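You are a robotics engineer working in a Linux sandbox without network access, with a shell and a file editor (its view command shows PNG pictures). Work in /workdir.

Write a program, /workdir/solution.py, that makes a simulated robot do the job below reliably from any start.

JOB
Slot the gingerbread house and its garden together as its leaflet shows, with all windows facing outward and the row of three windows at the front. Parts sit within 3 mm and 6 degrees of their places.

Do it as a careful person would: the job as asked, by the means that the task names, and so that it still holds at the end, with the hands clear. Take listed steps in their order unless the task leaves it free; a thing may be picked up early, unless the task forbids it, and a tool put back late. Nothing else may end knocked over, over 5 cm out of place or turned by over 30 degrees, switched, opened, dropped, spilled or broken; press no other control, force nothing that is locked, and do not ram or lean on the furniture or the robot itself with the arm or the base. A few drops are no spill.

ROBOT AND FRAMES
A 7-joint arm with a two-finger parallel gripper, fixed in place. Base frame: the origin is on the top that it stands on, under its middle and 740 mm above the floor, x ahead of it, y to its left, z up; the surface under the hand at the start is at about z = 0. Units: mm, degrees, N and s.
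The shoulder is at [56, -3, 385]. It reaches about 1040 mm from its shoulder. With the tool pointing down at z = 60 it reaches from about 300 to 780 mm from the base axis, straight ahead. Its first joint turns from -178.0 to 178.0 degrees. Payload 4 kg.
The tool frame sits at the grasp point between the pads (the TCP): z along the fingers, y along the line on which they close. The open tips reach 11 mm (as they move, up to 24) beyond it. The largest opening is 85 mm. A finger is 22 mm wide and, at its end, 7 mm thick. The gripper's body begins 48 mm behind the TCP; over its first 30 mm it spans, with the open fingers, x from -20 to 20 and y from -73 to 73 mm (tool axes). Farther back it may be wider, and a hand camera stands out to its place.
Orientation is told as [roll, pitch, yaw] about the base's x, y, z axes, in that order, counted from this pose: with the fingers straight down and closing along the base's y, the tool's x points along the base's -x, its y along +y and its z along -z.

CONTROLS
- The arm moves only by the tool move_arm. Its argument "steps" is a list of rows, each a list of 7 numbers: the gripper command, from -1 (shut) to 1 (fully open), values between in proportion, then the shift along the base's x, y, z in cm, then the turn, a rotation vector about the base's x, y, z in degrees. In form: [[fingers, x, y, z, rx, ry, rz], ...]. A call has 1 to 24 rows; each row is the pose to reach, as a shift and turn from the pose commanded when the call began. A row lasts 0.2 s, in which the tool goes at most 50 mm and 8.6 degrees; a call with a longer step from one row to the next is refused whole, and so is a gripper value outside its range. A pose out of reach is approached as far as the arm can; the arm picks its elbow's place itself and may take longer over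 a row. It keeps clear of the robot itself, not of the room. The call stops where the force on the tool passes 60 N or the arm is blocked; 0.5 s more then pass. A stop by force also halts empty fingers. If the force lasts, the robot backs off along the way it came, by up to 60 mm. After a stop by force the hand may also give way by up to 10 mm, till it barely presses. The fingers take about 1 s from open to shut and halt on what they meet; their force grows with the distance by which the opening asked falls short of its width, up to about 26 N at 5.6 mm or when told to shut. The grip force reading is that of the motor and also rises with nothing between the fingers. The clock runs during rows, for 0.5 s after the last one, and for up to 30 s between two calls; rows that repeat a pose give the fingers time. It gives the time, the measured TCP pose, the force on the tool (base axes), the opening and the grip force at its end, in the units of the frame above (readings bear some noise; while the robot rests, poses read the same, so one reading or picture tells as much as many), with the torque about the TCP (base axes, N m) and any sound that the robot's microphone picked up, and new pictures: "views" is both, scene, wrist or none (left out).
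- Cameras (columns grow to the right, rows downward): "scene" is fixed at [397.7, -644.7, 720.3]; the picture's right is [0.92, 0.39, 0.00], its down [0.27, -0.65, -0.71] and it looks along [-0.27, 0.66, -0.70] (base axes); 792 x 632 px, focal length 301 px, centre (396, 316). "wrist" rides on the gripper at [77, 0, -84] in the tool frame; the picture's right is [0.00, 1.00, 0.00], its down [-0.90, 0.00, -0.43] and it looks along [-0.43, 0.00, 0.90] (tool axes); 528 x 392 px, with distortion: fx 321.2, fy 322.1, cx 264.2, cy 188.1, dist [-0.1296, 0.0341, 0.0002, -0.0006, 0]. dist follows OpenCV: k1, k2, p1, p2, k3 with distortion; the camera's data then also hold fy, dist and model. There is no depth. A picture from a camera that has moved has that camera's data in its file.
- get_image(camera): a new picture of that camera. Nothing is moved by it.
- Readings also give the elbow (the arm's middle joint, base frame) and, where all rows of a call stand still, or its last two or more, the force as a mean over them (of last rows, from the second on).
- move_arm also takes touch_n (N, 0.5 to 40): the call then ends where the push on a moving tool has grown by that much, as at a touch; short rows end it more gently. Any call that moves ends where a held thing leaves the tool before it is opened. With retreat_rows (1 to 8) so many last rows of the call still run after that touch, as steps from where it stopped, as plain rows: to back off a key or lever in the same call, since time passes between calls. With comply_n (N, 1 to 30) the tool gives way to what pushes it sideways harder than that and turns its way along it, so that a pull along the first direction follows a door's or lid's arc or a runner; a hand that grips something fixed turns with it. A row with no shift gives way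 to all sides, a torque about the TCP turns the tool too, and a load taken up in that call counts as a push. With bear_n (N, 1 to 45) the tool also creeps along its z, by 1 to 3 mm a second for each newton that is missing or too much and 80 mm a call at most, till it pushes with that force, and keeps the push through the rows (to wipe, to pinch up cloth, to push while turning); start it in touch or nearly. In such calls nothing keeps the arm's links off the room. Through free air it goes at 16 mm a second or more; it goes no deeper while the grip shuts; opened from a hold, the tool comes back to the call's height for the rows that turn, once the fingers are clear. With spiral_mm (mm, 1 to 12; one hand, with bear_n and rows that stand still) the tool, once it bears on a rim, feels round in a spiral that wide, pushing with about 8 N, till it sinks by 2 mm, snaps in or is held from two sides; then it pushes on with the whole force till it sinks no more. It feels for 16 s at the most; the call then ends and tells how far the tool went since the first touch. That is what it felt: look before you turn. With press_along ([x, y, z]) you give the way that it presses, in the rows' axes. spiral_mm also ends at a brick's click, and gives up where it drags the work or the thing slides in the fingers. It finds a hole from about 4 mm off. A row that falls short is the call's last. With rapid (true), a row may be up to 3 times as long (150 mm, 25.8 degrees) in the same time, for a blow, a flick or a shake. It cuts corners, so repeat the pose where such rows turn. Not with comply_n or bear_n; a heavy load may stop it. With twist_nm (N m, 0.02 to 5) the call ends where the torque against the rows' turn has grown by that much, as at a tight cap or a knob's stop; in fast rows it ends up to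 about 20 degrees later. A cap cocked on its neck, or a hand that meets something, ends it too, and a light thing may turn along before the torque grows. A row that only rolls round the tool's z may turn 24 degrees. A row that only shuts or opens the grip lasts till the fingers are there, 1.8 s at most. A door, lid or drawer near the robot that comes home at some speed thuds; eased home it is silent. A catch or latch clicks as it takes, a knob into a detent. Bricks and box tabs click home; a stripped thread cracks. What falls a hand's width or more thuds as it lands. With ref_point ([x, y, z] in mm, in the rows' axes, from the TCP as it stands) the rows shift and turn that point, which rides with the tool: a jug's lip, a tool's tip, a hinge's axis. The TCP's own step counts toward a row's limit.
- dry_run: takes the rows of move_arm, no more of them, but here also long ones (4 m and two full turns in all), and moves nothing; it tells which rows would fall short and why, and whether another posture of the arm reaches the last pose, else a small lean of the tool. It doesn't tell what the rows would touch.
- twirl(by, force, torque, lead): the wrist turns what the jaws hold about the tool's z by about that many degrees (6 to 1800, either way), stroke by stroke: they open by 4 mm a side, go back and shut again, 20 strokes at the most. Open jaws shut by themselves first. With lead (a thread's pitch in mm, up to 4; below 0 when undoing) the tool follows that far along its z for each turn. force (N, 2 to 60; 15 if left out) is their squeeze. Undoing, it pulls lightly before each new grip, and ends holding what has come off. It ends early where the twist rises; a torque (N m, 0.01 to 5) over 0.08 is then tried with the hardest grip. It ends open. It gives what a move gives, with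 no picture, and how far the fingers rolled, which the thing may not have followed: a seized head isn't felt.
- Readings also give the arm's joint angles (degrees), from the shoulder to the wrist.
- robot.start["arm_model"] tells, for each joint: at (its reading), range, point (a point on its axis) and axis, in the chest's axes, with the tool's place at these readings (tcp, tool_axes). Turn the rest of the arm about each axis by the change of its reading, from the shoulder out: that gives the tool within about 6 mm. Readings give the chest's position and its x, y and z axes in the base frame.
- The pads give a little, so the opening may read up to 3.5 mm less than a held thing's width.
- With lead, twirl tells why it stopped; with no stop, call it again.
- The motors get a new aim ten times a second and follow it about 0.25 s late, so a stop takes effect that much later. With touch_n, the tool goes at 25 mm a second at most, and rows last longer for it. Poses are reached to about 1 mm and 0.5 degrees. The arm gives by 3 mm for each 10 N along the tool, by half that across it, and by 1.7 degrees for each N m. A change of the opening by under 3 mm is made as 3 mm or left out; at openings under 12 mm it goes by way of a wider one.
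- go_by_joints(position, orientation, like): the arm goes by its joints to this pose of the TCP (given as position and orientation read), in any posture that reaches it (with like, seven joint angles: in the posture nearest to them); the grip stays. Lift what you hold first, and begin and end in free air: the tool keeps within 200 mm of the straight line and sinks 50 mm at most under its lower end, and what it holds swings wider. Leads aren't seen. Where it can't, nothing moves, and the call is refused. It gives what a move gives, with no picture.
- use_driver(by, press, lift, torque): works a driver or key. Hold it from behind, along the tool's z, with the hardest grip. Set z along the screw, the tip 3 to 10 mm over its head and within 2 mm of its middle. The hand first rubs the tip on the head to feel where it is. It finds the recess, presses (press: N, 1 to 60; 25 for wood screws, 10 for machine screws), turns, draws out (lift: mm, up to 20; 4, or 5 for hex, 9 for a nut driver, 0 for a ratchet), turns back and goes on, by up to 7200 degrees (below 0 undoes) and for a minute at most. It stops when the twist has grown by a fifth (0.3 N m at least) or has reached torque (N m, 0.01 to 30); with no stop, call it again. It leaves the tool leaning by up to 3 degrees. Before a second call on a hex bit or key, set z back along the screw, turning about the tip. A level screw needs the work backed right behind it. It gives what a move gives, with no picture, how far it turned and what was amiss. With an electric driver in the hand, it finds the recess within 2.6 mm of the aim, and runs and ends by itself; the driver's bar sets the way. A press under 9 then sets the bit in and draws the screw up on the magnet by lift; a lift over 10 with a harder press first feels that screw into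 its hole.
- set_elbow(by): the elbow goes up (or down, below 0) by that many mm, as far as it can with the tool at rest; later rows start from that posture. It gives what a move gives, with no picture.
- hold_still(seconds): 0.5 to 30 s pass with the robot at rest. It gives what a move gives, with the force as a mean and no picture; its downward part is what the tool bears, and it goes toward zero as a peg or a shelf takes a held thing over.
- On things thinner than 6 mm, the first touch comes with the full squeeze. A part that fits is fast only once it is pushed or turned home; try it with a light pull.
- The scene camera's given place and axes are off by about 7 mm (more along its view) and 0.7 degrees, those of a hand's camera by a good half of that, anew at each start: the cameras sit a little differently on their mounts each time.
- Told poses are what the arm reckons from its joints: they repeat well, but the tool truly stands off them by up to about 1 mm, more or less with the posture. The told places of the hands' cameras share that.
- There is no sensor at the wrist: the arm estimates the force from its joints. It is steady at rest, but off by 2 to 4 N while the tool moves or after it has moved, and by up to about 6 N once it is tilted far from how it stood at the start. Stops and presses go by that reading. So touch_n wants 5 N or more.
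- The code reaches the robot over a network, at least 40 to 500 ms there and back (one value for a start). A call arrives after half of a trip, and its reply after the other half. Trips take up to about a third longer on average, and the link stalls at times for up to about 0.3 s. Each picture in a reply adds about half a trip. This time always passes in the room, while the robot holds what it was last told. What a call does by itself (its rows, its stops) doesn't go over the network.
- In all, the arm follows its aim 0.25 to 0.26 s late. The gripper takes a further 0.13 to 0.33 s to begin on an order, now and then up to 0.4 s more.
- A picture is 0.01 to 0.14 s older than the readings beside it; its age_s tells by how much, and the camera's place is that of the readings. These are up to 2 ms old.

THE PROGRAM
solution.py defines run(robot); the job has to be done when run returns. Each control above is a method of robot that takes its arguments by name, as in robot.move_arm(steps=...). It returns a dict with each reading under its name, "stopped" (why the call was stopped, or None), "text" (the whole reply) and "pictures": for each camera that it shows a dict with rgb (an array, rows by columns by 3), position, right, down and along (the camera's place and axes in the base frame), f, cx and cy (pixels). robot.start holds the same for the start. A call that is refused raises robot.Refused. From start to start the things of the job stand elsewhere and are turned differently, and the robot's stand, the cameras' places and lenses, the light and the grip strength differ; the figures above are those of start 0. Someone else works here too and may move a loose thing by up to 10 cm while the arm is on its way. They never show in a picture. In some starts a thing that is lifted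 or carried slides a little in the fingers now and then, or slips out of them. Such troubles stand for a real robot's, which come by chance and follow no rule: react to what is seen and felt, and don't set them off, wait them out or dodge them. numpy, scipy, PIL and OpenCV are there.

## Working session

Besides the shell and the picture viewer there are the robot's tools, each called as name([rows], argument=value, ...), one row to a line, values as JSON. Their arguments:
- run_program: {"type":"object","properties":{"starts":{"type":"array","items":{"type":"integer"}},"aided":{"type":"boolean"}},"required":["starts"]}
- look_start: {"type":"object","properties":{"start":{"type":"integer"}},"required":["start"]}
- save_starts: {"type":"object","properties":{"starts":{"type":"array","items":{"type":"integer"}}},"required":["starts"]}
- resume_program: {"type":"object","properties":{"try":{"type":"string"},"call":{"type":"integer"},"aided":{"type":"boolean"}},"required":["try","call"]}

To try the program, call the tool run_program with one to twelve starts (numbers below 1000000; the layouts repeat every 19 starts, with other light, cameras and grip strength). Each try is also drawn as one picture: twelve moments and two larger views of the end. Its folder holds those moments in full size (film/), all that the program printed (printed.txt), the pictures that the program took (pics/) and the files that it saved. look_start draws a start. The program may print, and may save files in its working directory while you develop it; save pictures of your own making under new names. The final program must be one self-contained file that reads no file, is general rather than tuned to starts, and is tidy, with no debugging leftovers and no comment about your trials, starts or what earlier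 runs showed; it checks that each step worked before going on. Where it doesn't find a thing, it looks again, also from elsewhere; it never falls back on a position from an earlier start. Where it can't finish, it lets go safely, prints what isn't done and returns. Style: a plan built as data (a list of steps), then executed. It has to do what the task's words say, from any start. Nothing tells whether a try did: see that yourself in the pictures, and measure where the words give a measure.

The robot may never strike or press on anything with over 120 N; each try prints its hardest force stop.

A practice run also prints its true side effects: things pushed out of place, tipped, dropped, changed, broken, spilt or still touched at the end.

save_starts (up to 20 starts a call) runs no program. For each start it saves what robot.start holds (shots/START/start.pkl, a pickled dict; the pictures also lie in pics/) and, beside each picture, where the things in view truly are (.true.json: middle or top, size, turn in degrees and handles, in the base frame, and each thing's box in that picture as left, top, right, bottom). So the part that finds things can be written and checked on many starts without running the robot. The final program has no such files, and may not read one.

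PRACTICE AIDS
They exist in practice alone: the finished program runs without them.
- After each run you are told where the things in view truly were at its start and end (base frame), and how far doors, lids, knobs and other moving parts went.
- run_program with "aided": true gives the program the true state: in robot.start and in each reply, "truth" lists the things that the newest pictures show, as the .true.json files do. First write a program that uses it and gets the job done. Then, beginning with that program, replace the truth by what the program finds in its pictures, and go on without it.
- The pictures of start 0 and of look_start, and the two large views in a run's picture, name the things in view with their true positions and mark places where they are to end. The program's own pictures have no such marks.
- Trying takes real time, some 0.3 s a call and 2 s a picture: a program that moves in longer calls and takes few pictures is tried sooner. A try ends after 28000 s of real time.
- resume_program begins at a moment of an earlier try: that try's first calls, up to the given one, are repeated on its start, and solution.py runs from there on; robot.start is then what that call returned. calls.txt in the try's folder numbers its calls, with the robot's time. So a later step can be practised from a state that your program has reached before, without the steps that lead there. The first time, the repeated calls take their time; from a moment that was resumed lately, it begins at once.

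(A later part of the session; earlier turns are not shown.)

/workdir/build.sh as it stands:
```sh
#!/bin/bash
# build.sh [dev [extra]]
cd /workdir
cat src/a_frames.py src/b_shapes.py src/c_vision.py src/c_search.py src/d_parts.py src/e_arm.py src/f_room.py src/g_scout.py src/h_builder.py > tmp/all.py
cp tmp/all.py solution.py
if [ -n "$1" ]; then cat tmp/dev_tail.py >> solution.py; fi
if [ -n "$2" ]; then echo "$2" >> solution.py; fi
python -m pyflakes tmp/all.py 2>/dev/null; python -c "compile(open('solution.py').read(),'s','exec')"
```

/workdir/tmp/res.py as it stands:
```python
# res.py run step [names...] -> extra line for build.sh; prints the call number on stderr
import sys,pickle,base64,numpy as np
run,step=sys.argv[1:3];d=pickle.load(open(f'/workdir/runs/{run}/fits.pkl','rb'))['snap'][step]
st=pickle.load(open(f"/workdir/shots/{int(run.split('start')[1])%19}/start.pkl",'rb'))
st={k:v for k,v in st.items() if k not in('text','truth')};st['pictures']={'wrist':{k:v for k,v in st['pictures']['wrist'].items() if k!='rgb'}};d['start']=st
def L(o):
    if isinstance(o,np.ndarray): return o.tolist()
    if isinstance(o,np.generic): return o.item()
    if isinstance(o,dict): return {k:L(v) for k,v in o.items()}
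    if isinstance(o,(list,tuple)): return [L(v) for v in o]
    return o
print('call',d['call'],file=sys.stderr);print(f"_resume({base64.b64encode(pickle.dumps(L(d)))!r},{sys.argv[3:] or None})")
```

```bash
cd /workdir; ./build.sh dev "$(python tmp/res.py 026_start54 'front wall' 'front wall' 'back roof')"; cat tmp/sb.sh; cat tmp/ev.py | head -40
```

```text
export OMP_NUM_THREADS=1; cd /workdir
python tmp/sb.py 0 $1 > tmp/l1.txt 2>&1 & sleep 1; python tmp/sb.py 1 $1 > tmp/l2.txt 2>&1; wait; sort tmp/l1.txt tmp/l2.txt
exec(open('/workdir/tmp/data.py').read())
class Fake:
    def __init__(s,st): s.start=st
for name in sys.argv[1:]:
    r=Run(name);st=pickle.load(open(f"shots/{int(name.split('start')[1])%19}/start.pkl",'rb'))
    n=[f for f in r.fits if f['by']=='calibrate'];V=[r.view(i) for i in sorted({f['shots'][0] for f in n})];T=truth(r.S[:len(V)+1])
    b=Builder(Fake(st));b.mount=r.mount;b.base=Thing('base',r.things[0][1]);b.room.things.append(b.base);b.room.floor=0;line=name[4:]+': '
    for kind in ['leaflet']*2+sorted(['rack','strip']+[s.kind for s in PLAN],key=lambda kind: -SHAPES[kind].radius - 1000 * (kind in SLOTS)):
        F=b.search(kind,V)
        if not F: continue
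        f=F[0];e=[six_of(inv(p)@f.pose) for k,p in T if k==kind];e=min(e,key=lambda e:norm(e[:2]),default=None)
        L=finders_for(kind)[0].likeness(V,np.array([place_of(x.pose) for x in F]))
        n=sum(s.kind==kind for s in PLAN)+(kind=='leaflet')*2-len(b.room.all(kind))
        bad='' if e is None or (norm(e[:2])<3 and (KINDS[kind].likeness>1 or abs(e[5])<8)) else f' BAD{e[[0,1,5]].round()}'
        alt=[(x.quality,l) for x,l in zip(F,L) if norm((x.pose-f.pose)[:2,3])>SHAPES[kind].radius/3]
        line+=f'{kind[:5]} {f.quality*100:.0f}/{L[0]*100:.0f}'+(f'({alt[0][0]*100:.0f}/{alt[0][1]*100:.0f})' if alt and n<=1 else '')+bad+' '
        b.room.things.append(Thing(kind,f.pose,b.holder_of(kind)))
    rk=b.room.all('rack')[0];print(line,place_of(rk.pose).round(),[round(float((inv(rk.pose)@t.pose)[1,3])) for t in b.room.riders(rk)])
    line='   plan: '
    for step in PLAN:
        p=b.choose(step);h=b.handling(step,p,p.pose)
        line+=f"{step.kind[:4]} {h.cost:.0f}/"+(f"{angle(h.grasp[:3,2],-Z)*np.sign(-h.grasp[2,0]):.0f} " if h.part else 'NONE ')
        p.pose=b.seat(step);p.holder=b.base;b.placed[step.name]=p
    print(line)call 239
```

resume_program(try="026_start54", call=239, aided=true)

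```text
start 54: the program ran to its end; ended at 952 s after 215 calls; force stops 0; side effects: none; picture: runs/029_start54/film.png
truly, at the start (base frame, mm): gingerbread base middle [468.0, -78.0, 12.0], turned 44.0 degrees; gingerbread gable middle [73.0, -286.0, 95.0], turned 47.0 degrees; gingerbread gable middle [180.0, -172.0, 95.0], turned 47.0 degrees; gingerbread front wall middle [142.0, -352.0, 60.0], turned 47.0 degrees; gingerbread back wall middle [251.0, -235.0, 60.0], turned 47.0 degrees; gingerbread roof middle [544.0, 137.0, 14.0], turned -40.0 degrees; chimney stack middle [606.0, -173.0, 15.0], turned -48.0 degrees; wafer chimney pot middle [658.0, -137.0, 15.0], turned -106.0 degrees; biscuit railing middle [249.0, -479.0, 24.0], turned 47.0 degrees; gingerbread roof middle [701.0, 158.0, 14.0], turned -44.0 degrees; chimney stack middle [879.0, 140.0, 15.0], turned -40.0 degrees; wafer chimney pot middle [637.0, 329.0, 15.0], turned 174.0 degrees; biscuit railing middle [317.0, -406.0, 24.0], turned 47.0 degrees; iced biscuit door middle [385.0, -333.0, 39.0], turned 47.0 degrees; gingerbread bay window middle [771.0, 284.0, 28.0], turned -13.0 degrees; tree trunk biscuit middle [225.0, -395.0, 43.0], turned 47.0 degrees
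truly, at the end (base frame, mm): gingerbread base middle [468.0, -78.0, 12.0], turned 44.0 degrees; gingerbread gable middle [74.0, -286.0, 95.0], turned 47.0 degrees; gingerbread gable middle [475.0, -14.0, 102.0], turned 134.0 degrees; gingerbread front wall middle [472.0, -84.0, 79.0], turned 44.0 degrees; gingerbread back wall middle [405.0, -16.0, 79.0], turned -135.0 degrees; gingerbread roof middle [402.0, -19.0, 154.0], turned -143.0 degrees; chimney stack middle [606.0, -173.0, 15.0], turned -48.0 degrees; wafer chimney pot middle [658.0, -137.0, 15.0], turned -106.0 degrees; biscuit railing middle [249.0, -479.0, 24.0], turned 47.0 degrees; gingerbread roof middle [701.0, 158.0, 14.0], turned -44.0 degrees; chimney stack middle [879.0, 140.0, 15.0], turned -40.0 degrees; wafer chimney pot middle [637.0, 329.0, 15.0], turned 174.0 degrees; biscuit railing middle [317.0, -406.0, 24.0], turned 47.0 degrees; iced biscuit door middle [499.0, -73.0, 46.0], turned 45.0 degrees; gingerbread bay window middle [470.0, -111.0, 40.0], turned 44.0 degrees; tree trunk biscuit middle [225.0, -395.0, 43.0], turned 47.0 degrees
back roof: it doesn't sit in its place
back roof: the base isn't where it was
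back roof: it doesn't sit in its place
back roof: it has slid in the fingers
back roof: it doesn't sit in its place
SKIP back roof the back roof wouldn't go in
placed 6 calls 212 pics 80 sim 952.2 real 517 cpu 50
```

```bash
cd /workdir; OMP_NUM_THREADS=1 timeout 300 python tmp/ev.py 026_start54 026_start64 2>&1 | cut -c1-700
```

```text
start54: leafl 81/60 leafl 60/59 rack 38/79 strip 76/89(14/69) gable 75/88 gable 66/75(15/62) front 79/83(63/81) back_ 80/79(47/66) roof 83/82 roof 82/81(29/54) lamp 85/84(5/39) trunk 85/83(11/69) crown 87/94 door 84/89(11/58) BAD[  1.   1. 180.] bay 20/58(21/55) BAD[ -716. -1023.    49.] raili 92/85 raili 80/87(46/73) pilla 94/83(22/54) stack 96/87 stack 83/87(19/59) pot 79/75 pot 82/77(37/56)  [ 223. -318.   47.] [130, 130, 35, 35, -54, -54, -128, -129, -129]
   plan: bay 1/0 door 1/0 gabl 0/10 gabl 2/30 back 1/10 fron 1/10 roof 2/30 roof 1/0 stac 1/10 stac 3/30 pot 2/0 pot 2/0 trun 3/30 crow 4/10 rail 4/10 rail 3/10 pill 2/20 lamp 0/0 
start64: leafl 74/64 leafl 8/63(12/51) rack 43/79 strip 86/78(38/67) gable 82/86 gable 81/84(19/62) front 83/81(72/82) back_ 86/81(57/67) roof 87/83 roof 86/84(20/61) lamp 90/78(1/36) trunk 80/90(13/63) crown 84/92 door 85/90(6/50) bay 95/89(23/67) raili 86/86 raili 87/78(42/72) pilla 96/84(31/51) stack 92/89 stack 85/89(23/53) pot 85/78 pot 83/75(28/57)  [373. 191. 135.] [130, 131, 36, 35, -55, -55, -130, -129, -129]
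   plan: bay 3/-20 door 1/10 gabl 1/10 gabl 3/30 back 4/10 fron 1/10 roof inf/NONE roof 2/10 stac 2/10 stac 3/-10 pot 4/20 pot 2/0 trun 3/30 crow 4/10 rail 3/0 rail 3/10 pill 1/0 lamp 4/20 
```

```bash
cd /workdir; sed -n 1,140p runs/026_start54/dev.txt | cut -c1-170; echo; head -50 runs/029_start54/dev.txt | cut -c1-170
```

```text
[2|-1|2]   refused go_by_joints it found no way there; nothing moved
[5|0|11] search base 0.86[469,-80,45] 0.30[470,-79,-45] 0.26[470,-79,-135] 1.0s
[8|1|17] search base 0.84[471,-80,45] 0.83[471,-80,45] 0.47[471,-80,-135] 0.8s
[17|3|31]   refused go_by_joints it found no way there; nothing moved
[20|4|35]   refused go_by_joints it found no way there; nothing moved
[23|5|40]   refused go_by_joints it found no way there; nothing moved
[67|19|123] calib [-0.4   4.46 -0.79 -0.01 -0.13  0.26] [466.79 -77.41  44.41] 11
[67|19|123] search leaflet 0.75[-196,-405,45] 0.63[398,237,50] 0.64[-271,-480,45] 0.7s
[67|19|123] search leaflet 0.80[395,236,50] 0.38[367,198,50] 0.14[-152,-472,45] 0.7s
[67|19|123] search rack 0.41[223,-318,47] 0.41[223,-318,47] 0.38[224,-318,47] 12.6s
[67|19|123] search strip 0.76[729,243,133] 0.76[729,244,-47] 0.12[703,272,-47] 1.2s
[67|19|123] search gable 0.76[180,-172,-133] 0.72[181,-172,47] 0.67[74,-286,-133] 0.6s
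[67|19|123] search gable 0.67[74,-286,-133] 0.64[74,-286,47] 0.18[96,-257,43] 0.7s
[67|19|123] search front_wall 0.77[140,-351,47] 0.65[249,-234,-133] 0.52[141,-352,-133] 0.6s
[67|19|123] search back_wall 0.79[249,-234,47] 0.70[250,-233,-133] 0.51[210,-275,-131] 0.7s
[67|19|123] search roof 0.83[545,138,-40] 0.82[702,159,-44] 0.32[698,155,130] 2.2s
[67|19|123] search roof 0.82[702,159,-44] 0.33[698,155,130] 0.29[-272,-779,73] 2.0s
[67|19|123] search lamp 0.85[695,280,137] 0.05[764,208,131] 0.02[728,241,123] 0.3s
[67|19|123] search trunk 0.81[224,-394,47] 0.76[225,-395,-133] 0.15[236,-387,46] 0.6s
[67|19|123] search crown 0.88[299,-314,47] 0.89[299,-314,-133] 0.38[293,-320,-133] 0.6s
[67|19|123] search door 0.87[385,-332,47] 0.86[385,-332,-133] 0.16[377,-338,-121] 0.5s
[67|19|123] search bay 0.21[-86,-437,134] 0.26[-375,-721,-50] 0.12[871,142,89] 1.7s
[82|22|191] search railing 0.91[316,-405,47] 0.84[249,-478,-133] 0.85[318,-406,-133] 0.4s
[82|22|191] search railing 0.82[249,-478,-133] 0.80[248,-478,47] 0.46[239,-489,-133] 0.4s
[82|22|191] search pillar_box 0.90[846,78,-18] 0.93[846,78,117] 0.24[49,-672,-172] 1.0s
[82|22|191] search stack 0.96[879,141,-40] 0.95[879,141,-40] 0.96[879,141,140] 1.1s
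[82|22|191] search stack 0.84[606,-172,-48] 0.82[606,-172,-48] 0.81[606,-172,132] 1.0s
[82|22|191] search pot 0.84[658,-137,35] 0.80[637,329,121] 0.40[-103,-832,-23] 0.9s
[82|22|191] search pot 0.77[637,329,27] 0.41[29,-817,68] 0.39[-175,-905,105] 0.8s
[82|22|191] choose bay window [771.31 283.67 -14.14] 0.0s
[87|23|214]   track bay0.93/114 [ 0.12 -0.14  0.44 -0.09 -0.09  0.72]
[87|23|214]   track stack0.99/124 stack0.48/127 [ 0.35 -0.08 -0.12  0.17  0.06  0.09]
[87|23|214]   track pot0.95/32 [ 0.32  0.75 -0.04  0.28 -0.16 -4.08]
[87|23|214]   trim 2.56
[91|24|231]   track bay0.98/122 [ 0.54  0.22 -0.32  0.3  -0.05  0.12]
[92|25|233]   track bay0.87/167 [-0.27  0.04  0.11  0.08 -0.17  0.14]
[93|26|234]   track bay0.93/169 [-0.29 -0.14  0.04  0.24 -0.3   0.27]
[94|26|236]   squeeze 0.9 2.7 19.6 tilt 20 20
[95|27|237]   held bay0.96/108 [ 0.34 -0.15  0.11 -0.31 -0.19 -0.23] F 2.1 h 13.2 Wz -1.9
[99|28|251]   held bay0.96/108 [ 0.43  0.08  0.05 -0.09 -0.37  0.53] F 2.4 h 44.8 Wz -2.3
[99|28|251]   seat base0.97/386 off [ 0.14 -0.04 44.4   0.06 -0.53  0.54]
[100|29|252]   held bay0.98/108 [ 0.41 -0.02  0.02 -0.26 -0.28  0.23] F 1.8 h 14.4 Wz -1.3
[100|29|252]   seat base0.96/365 off [-0.24  0.6  14.3  -0.12  0.2  -0.27]
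[101|30|254]   held bay0.94/108 [ 0.44  0.05  0.04 -0.2  -0.33  0.36] F 2.3 h 14.3 Wz -0.5
[101|30|254]   seat base0.95/371 off [ 0.53 -0.81 14.35 -0.06  0.11 -0.13]
[102|31|256]   held bay0.97/108 [ 0.45  0.01  0.05 -0.25 -0.33  0.32] F 2.4 h 14.6 Wz -0.6
[102|31|256]   seat base0.96/371 off [-0.14  0.46 14.72 -0.1   0.1  -0.17]
[103|32|257]   held bay0.97/108 [ 0.46 -0.02  0.03 -0.26 -0.33  0.24] F 2.4 h 14.6 Wz -1.8
[103|32|257]   seat base0.95/362 off [-0.3  -0.15 14.53 -0.14  0.13 -0.25]
[104|33|259]   held bay0.97/93 [ 0.31 -0.13  0.07 -0.49 -0.38  0.43] F 2.6 h 7.1 Wz 0.0
[105|34|260]   held bay0.97/86 [ 0.46  0.08  0.14 -0.2  -0.53  0.5 ] F 1.8 h -0.3 Wz -0.6
[105|34|260]   ENTER True
[110|35|268]   seat base0.85/532 off 
[110|35|268]   sits 1 views [-0.04 -0.72 -0.64 -1.04 -0.09 -0.55]
[110|35|268] PLACED bay window bay0.92/100 [-0.04 -0.72 -0.64 -1.04 -0.09 -0.55]
[110|35|268] choose door [ 385.2  -332.27   47.1 ] 0.0s
[113|36|272]   track door0.92/46 [-0.19  0.15  0.08 -0.11 -0.12  0.1 ]
[113|36|272]   trim 2.45
[116|37|280]   track door0.97/60 [-0.32 -0.14  0.39  0.12 -0.2  -0.53]
[117|38|282]   track door0.95/96 [ 1.5   0.39  0.99  0.25 -0.65  0.05]
[124|38|294]   squeeze 0.8 5.0 8.0 tilt 0 8
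[125|39|296]   held door0.91/46 [-0.44  0.3  -0.13  0.36  0.33 -0.47] F 4.8 h 19.0 Wz -1.3
[128|40|301]   held door0.82/46 [-0.11 -0.28 -0.06 -0.45 -0.08  0.08] F 4.7 h 44.6 Wz 1.0
[128|40|301]   seat base0.89/496 off [-0.24  1.02 44.32  0.01 -0.08  0.07]
[129|41|303]   held door0.97/47 [-0.2   0.03 -0.11 -0.13 -0.06  0.02] F 5.1 h 14.7 Wz -1.0
[129|41|303]   seat base0.92/477 off [-0.15 -0.8  14.64 -0.06  0.3  -0.01]
[130|42|304]   held door0.93/47 [-0.3   0.34 -0.14  0.2   0.06 -0.15] F 5.1 h 14.0 Wz -0.5
[130|42|304]   seat base0.92/473 off [-0.17  0.5  13.93  0.25  0.42 -0.19]
[131|43|306]   held door0.99/46 [-0.2  -0.1  -0.12 -0.22 -0.05  0.07] F 4.8 h 14.8 Wz -0.8
[131|43|306]   seat base0.92/475 off [ 0.33 -0.75 14.8  -0.19  0.31  0.04]
[132|44|308]   held door0.91/45 [-0.28  0.23 -0.13  0.08  0.09 -0.15] F 4.2 h 13.9 Wz -1.4
[132|44|308]   seat base0.91/474 off [-0.2   0.63 13.99  0.12  0.46 -0.19]
[133|45|310]   held door0.98/48 [-0.27  0.38 -0.14  0.27  0.   -0.2 ] F 4.9 h 14.3 Wz -0.3
[133|45|310]   seat base0.91/472 off [-0.12  0.48 14.29  0.31  0.38 -0.24]
[134|46|311]   held door0.96/47 [-0.22 -0.23 -0.11 -0.38 -0.02  0.17] F 4.7 h 14.4 Wz -0.2
[134|46|311]   seat base0.91/474 off [ 0.26 -0.71 14.57 -0.33  0.35  0.13]
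[135|47|313]   held door0.99/47 [-0.21 -0.32 -0.12 -0.52 -0.04  0.27] F 4.8 h 14.2 Wz 1.0
[135|47|313]   seat base0.91/474 off [-0.02 -0.64 14.24 -0.49  0.34  0.24]
[136|48|315]   held door0.96/47 [-0.29  0.33 -0.15  0.22  0.06 -0.16] F 4.5 h 14.5 Wz 0.1
[136|48|315]   seat base0.91/475 off [ 0.05  0.46 14.42  0.24  0.44 -0.21]
[137|49|316]   held door0.92/48 [ 0.39 -0.18  0.3  -0.05 -0.51  0.09] F 5.0 h 7.9 Wz -0.2
[138|50|318]   held door0.91/44 [-0.46  0.11  0.02 -0.14  0.23  0.08] F 5.1 h 0.9 Wz 2.7
[138|50|318]   ENTER True
[143|51|328]   seat base0.90/525 off 
[143|51|328]   sits 1 views [-0.18 -0.18 -0.01 -0.38 -0.16  0.6 ]
[143|51|328] PLACED door door0.91/55 [-0.18 -0.18 -0.01 -0.38 -0.16  0.6 ]
[143|51|328] choose left gable [  74.39 -286.08 -133.09] 0.1s
[147|52|334]   track gable0.83/189 [ 0.2  -1.63  0.66 -0.46  0.    0.23]
[150|53|341]   track gable0.92/218 [ 0.05 -0.54  0.41  0.1   0.04 -0.36]
[151|54|343]   track gable0.86/291 [ 0.24 -1.02  0.23 -0.27  0.03  0.04]
[156|54|352]   squeeze 0.8 5.9 7.7 tilt 10 8
[157|55|353]   held gable0.92/215 [ 0.08 -0.55 -0.65 -0.18 -0.11 -0.16] F 5.3 h 16.3 Wz -2.2
[161|56|361]   held gable0.95/202 [ 0.06 -0.2  -0.63 -0.06 -0.08 -0.21] F 5.7 h 73.8 Wz -1.2
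[161|56|361]   seat base0.94/407 off [ 0.61 -0.6  74.29 -0.19 -0.43 -0.24]
[162|57|363]   held gable0.81/200 [ 0.14  0.56 -0.67  0.11 -0.1   0.58] F 5.4 h 14.6 Wz -1.0
[162|57|363]   seat base0.79/458 off [-0.65  1.02 14.71  0.09  0.38  1.12]
[163|58|365]   held gable0.82/200 [ 0.16  0.49 -0.69  0.09 -0.1   0.51] F 5.2 h 13.8 Wz -2.0
[163|58|365]   seat base0.82/460 off [ 0.59 -0.38 13.65  0.13  0.34 -0.2 ]
[164|59|367]   held gable0.81/200 [ 0.14  0.52 -0.69  0.1  -0.1   0.55] F 5.2 h 15.0 Wz 0.5
[164|59|367]   seat base0.82/458 off [-0.73  0.34 14.89  0.09  0.36 -0.2 ]
[165|60|368]   held gable0.82/200 [ 0.16  0.38 -0.69  0.05 -0.11  0.46] F 5.5 h 13.7 Wz -1.5
[165|60|368]   seat base0.82/461 off [ 0.36  0.41 13.9   0.08  0.33 -0.24]
[166|61|370]   held gable0.82/200 [ 0.15  0.39 -0.72  0.05 -0.1   0.5 ] F 6.0 h 14.3 Wz -1.7
[166|61|370]   seat base0.83/461 off [-0.03 -0.32 14.19  0.12  0.31 -0.2 ]
[167|62|372]   held gable0.82/200 [ 0.1   0.56 -0.71  0.11 -0.08  0.55] F 5.5 h 14.5 Wz -1.1
[167|62|372]   seat base0.78/462 off [ 0.12  0.69 14.45  0.13  0.38 -0.17]
[168|63|374]   held gable0.82/200 [ 0.15  0.5  -0.69  0.1  -0.1   0.49] F 5.6 h 14.5 Wz -0.3
[168|63|374]   seat base0.80/460 off [-0.51 -0.57 14.22  0.11  0.41 -0.23]
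[169|64|376]   held gable0.82/200 [ 0.15  0.46 -0.67  0.08 -0.1   0.5 ] F 5.3 h 13.6 Wz -2.3
[169|64|376]   seat base0.81/460 off [ 0.37  0.29 13.94  0.1   0.31 -0.21]
[170|65|377]   held gable0.80/199 [ 0.03  0.89 -0.67  0.26 -0.06  0.39] F 5.5 h 7.6 Wz -0.5
[171|66|378]   held gable0.79/199 [ 0.06  0.84 -0.66  0.25 -0.08  0.31] F 5.2 h 1.1 Wz -0.1
[171|66|378]   ENTER True
[176|67|388]   seat base0.86/454 off 
[176|67|388]   sits 1 views [ 0.44  0.31  0.49  0.1  -0.27 -0.51]
[176|67|388] PLACED left gable gable0.89/172 [ 0.44  0.31  0.49  0.1  -0.27 -0.51]
[176|67|388] choose right gable [ 180.29 -171.95 -133.18] 0.0s
[179|68|395]   track gable0.77/189 [-0.02  0.05 -1.22  0.51 -0.02  0.29]
[182|69|400]   track gable0.90/158 [ 0.31  0.23 -0.01 -0.17  0.04 -0.07]
[183|70|402]   track gable0.83/279 [ 0.08  0.15  0.29 -0.11 -0.03 -0.15]
[190|70|414]   squeeze 0.8 4.7 7.7 tilt 30 8
[191|71|416]   held gable0.91/208 [ 0.68  0.06  0.28 -0.03 -0.24  0.18] F 4.8 h 18.5 Wz -0.8
[195|72|424]   held gable0.84/208 [ 0.13 -0.37  0.21 -0.16 -0.06 -0.14] F 4.9 h 74.9 Wz 1.6
[195|72|424]   seat base0.68/163 off [ 0.66 -0.69 73.58 -0.09  0.01 -0.09]
[196|73|426]   held gable0.85/207 [ 0.31 -0.36  0.22 -0.14 -0.12 -0.18] F 4.8 h 14.4 Wz 0.5
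[196|73|426]   seat base0.95/172 off [ 0.67 -0.78 14.16 -0.23  0.12 -0.25]
[197|74|428]   held gable0.85/207 [ 0.31 -0.4   0.22 -0.15 -0.11 -0.22] F 5.2 h 14.3 Wz 1.5
[197|74|428]   seat base0.99/175 off [-0.57 -0.28 14.4  -0.2   0.03 -0.2 ]
[198|75|430]   held gable0.84/207 [ 0.29 -0.33  0.23 -0.12 -0.11 -0.22] F 4.3 h 14.3 Wz 1.1
[198|75|430]   seat base0.93/175 off [-0.01 -0.04 14.21 -0.16  0.07 -0.26]
[199|76|431]   held gable0.85/208 [ 0.29 -0.3   0.24 -0.14 -0.11 -0.12] F 4.8 h 7.4 Wz 0.3
[200|77|433]   held gable0.82/208 [ 0.35 -0.23  0.29 -0.12 -0.13 -0.08] F 4.7 h -0.0 Wz 2.3
[200|77|433]   ENTER True
[205|78|442]   seat base0.82/461 off 
[205|78|442]   sits 1 views [ 0.64  0.38 -0.46 -0.2  -0.14 -0.11]
[205|78|442] PLACED right gable gable0.77/164 [ 0.64  0.38 -0.46 -0.2  -0.14 -0.11]
[205|78|442] choose back wall [ 249.44 -233.87   47.09] 0.0s
[209|79|448]   track back_0.81/258 [0.11 1.43 1.39 1.87 0.07 0.13]
[209|79|448]   trim 2.11
[209|79|448]   trim 1.01

[0|-1|504] choose front wall [ 140.45 -351.27   47.37] 0.0s
[5|0|513]   track front0.71/272 [ 0.67  2.77  1.47  2.2   0.01 -0.27]
[5|0|513]   trim 2.31
[8|1|519]   track front0.97/187 [-0.59  0.85  0.96  0.4   0.37  0.13]
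[9|2|521]   track front0.93/247 [ 1.14 -0.16  0.38 -0.04 -0.03 -0.2 ]
[17|2|534]   squeeze 0.8 4.8 7.7 tilt 10 8
[18|3|535]   held front0.86/169 [-0.59 -0.05 -0.09 -0.05  0.25  0.  ] F 5.0 h 4.4 Wz -1.9
[22|4|544]   held front0.89/137 [-0.48 -0.05  0.51 -0.05  0.15  0.  ] F 4.8 h 139.7 Wz -1.1
[22|4|544]   seat base0.66/655 gable0.06/206 gable0.86/176 off [ -1.17  -8.48 139.41  -0.16   0.32  -0.05] hosts [-0.34 -0.29 -0.16 -0.12]
[23|5|546]   held front0.93/129 [-0.48  0.12  0.49  0.06  0.12  0.07] F 5.2 h 66.7 Wz -0.5
[23|5|546]   seat base0.63/705 gable0.06/348 gable0.77/75 off [ 0.63 -3.26 66.59  0.02  0.01  0.33] hosts [-0.33 -0.3  -0.04 -0.13]
[24|6|548]   held front0.94/138 [-0.48 -0.02  0.4  -0.04  0.04  0.01] F 4.7 h 52.3 Wz -1.1
[24|6|548]   seat base0.63/695 gable0.10/362 gable0.72/71 off [-0.38 -1.   52.21  0.19 -0.25 -0.01] hosts [-0.32 -0.35 -0.07 -0.17]
[25|7|550]   held front0.95/137 [-0.58 -0.54  0.37 -0.36  0.1  -0.09] F 4.5 h 52.2 Wz -2.9
[25|7|550]   seat base0.62/688 gable0.11/363 gable0.63/72 off [ 0.39 -0.78 52.02 -0.03 -0.24 -0.06] hosts [-0.29 -0.38 -0.05 -0.21]
[26|8|552]   held front0.95/141 [-0.62 -0.78  0.34 -0.51  0.12 -0.13] F 4.2 h 52.4 Wz -1.5
[26|8|552]   seat base0.62/688 gable0.12/340 gable0.72/72 off [-0.27 -0.55 52.29  0.15 -0.41 -0.09] hosts [-0.2  -0.3  -0.15 -0.12]
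[27|9|554]   held front0.95/138 [-0.62 -0.81  0.34 -0.53  0.13 -0.13] F 5.3 h 52.6 Wz -1.1
[27|9|554]   seat base0.61/689 gable0.06/346 gable0.80/42 off [ 0.08 -0.33 52.99 -0.22  0.11 -0.7 ] hosts [-0.1   0.07 -0.2   0.27]
[28|10|556]   held front0.86/141 [-0.61 -0.93  0.33 -0.6   0.11 -0.19] F 4.7 h 52.5 Wz -1.9
[28|10|556]   seat base0.62/665 gable0.05/347 gable0.87/40 off [ 0.62 -0.1  52.68 -0.26 -0.01 -0.32] hosts [-0.15  0.06 -0.06  0.26]
[29|11|558]   held front0.88/141 [-0.59 -0.89  0.32 -0.57  0.11 -0.16] F 5.0 h 52.9 Wz -2.5
[29|11|558]   seat base0.61/665 gable0.07/319 gable0.85/41 off [ 0.04  0.06 52.82 -0.34  0.04 -0.31] hosts [-0.11  0.06 -0.05  0.26]
[30|12|559]   held front0.94/147 [-0.61 -0.84  0.39 -0.54  0.11 -0.13] F 4.5 h 44.1 Wz -0.3
[31|13|561]   held front0.96/144 [-0.59 -0.62  0.41 -0.39  0.11 -0.05] F 4.8 h 27.4 Wz -0.5
[32|14|563]   held front0.98/148 [-0.42 -0.53  0.37 -0.36  0.02 -0.09] F 5.0 h 18.8 Wz -1.9
[33|15|565]   held front0.93/134 [-0.65 -0.09  0.43 -0.09  0.17 -0.07] F 4.7 h 0.4 Wz 0.0
[33|15|565]   ENTER True
[38|16|577]   seat base0.75/629 gable0.16/70 gable0.79/77 off  hosts [ 0.13  0.3  -0.07  0.51]
[38|16|577]   sits 1 views [-0.36 -0.13  0.91  0.06  0.06 -0.36]
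[38|16|577] PLACED front wall front0.74/234 [-0.23  0.17  0.84  0.06  0.06  0.15]
[38|16|577] choose back roof [544.59 137.98 -39.61] 0.0s
[41|17|581]   track roof0.81/251 [-0.3  -0.29 -0.06 -0.62  0.14  0.  ]
[41|17|581]   track roof0.81/337 [ 0.18 -0.58  0.02 -0.55 -0.11 -0.09]
[41|17|581]   track pot0.92/27 [-0.59 -0.43 -0.06  0.13 -0.13 -3.57]
[44|18|588]   track roof0.88/605 [ 0.67  0.3   0.46 -0.11  0.01 -0.01]
[45|19|590]   track roof0.82/562 [ 0.1  -0.14  0.51 -0.16 -0.01 -0.01]
[46|19|592]   squeeze 0.9 2.3 31.6 tilt 30 32
[47|20|594]   held roof0.70/561 [ 0.1  -1.41 -0.92 -0.31 -0.01  0.07] F 2.5 h -82.7 Wz -1.8
[51|21|603]   held roof0.70/561 [ 0.13 -1.41 -0.95 -0.22 -0.    0.02] F 1.9 h 43.7 Wz -1.8
[51|21|603]   seat base0.55/534 gable0.06/177 gable0.86/177 off [ 0.01 -4.79 44.81 -0.26 -0.01  0.13] hosts [-0.38 -0.36  0.07  0.12]
[52|22|604]   held roof0.70/561 [ 0.12 -1.4  -0.95 -0.28  0.    0.02] F 1.8 h 15.0 Wz -0.2
[52|22|604]   seat base0.41/459 gable0.05/199 gable0.84/205 off [ 0.11 -0.73 15.11 -0.1  -0.21 -0.58] hosts [-0.38 -0.32  0.09  0.09]
[53|23|606]   held roof0.69/561 [ 0.11 -1.41 -0.95 -0.29 -0.01  0.05] F 1.8 h 13.8 Wz -0.9
[53|23|606]   seat base0.40/480 gable0.05/207 gable0.86/202 off [-0.64  0.3  13.73 -0.06 -0.07  0.47] hosts [-0.29 -0.24  0.21  0.  ]
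[54|24|608]   held roof0.69/561 [ 0.1  -1.41 -0.95 -0.31 -0.02  0.06] F 1.9 h 13.9 Wz -1.2
[54|24|608]   seat base0.40/463 gable0.05/195 gable0.87/204 off [ 0.45 -0.05 14.19 -0.07 -0.34  0.17] hosts [-0.25 -0.17  0.28 -0.07]
[55|25|610]   held roof0.69/553 [ 0.07 -1.54 -1.   -0.36  0.12  0.04] F 1.4 h 7.9 Wz -1.5
[56|26|611]   held roof0.67/508 [-0.06 -1.62 -0.95 -0.88  0.53 -0.2 ] F 1.1 h 0.4 Wz -3.0
[56|26|611]   ENTER True
```

```bash
cd /workdir; cp -r src tmp/src_ctx11a; ./build.sh dev; df -h . | tail -1; du -sh runs
```

```text
/dev/vda        252G   13G   69G  16% /
11G	runs
```

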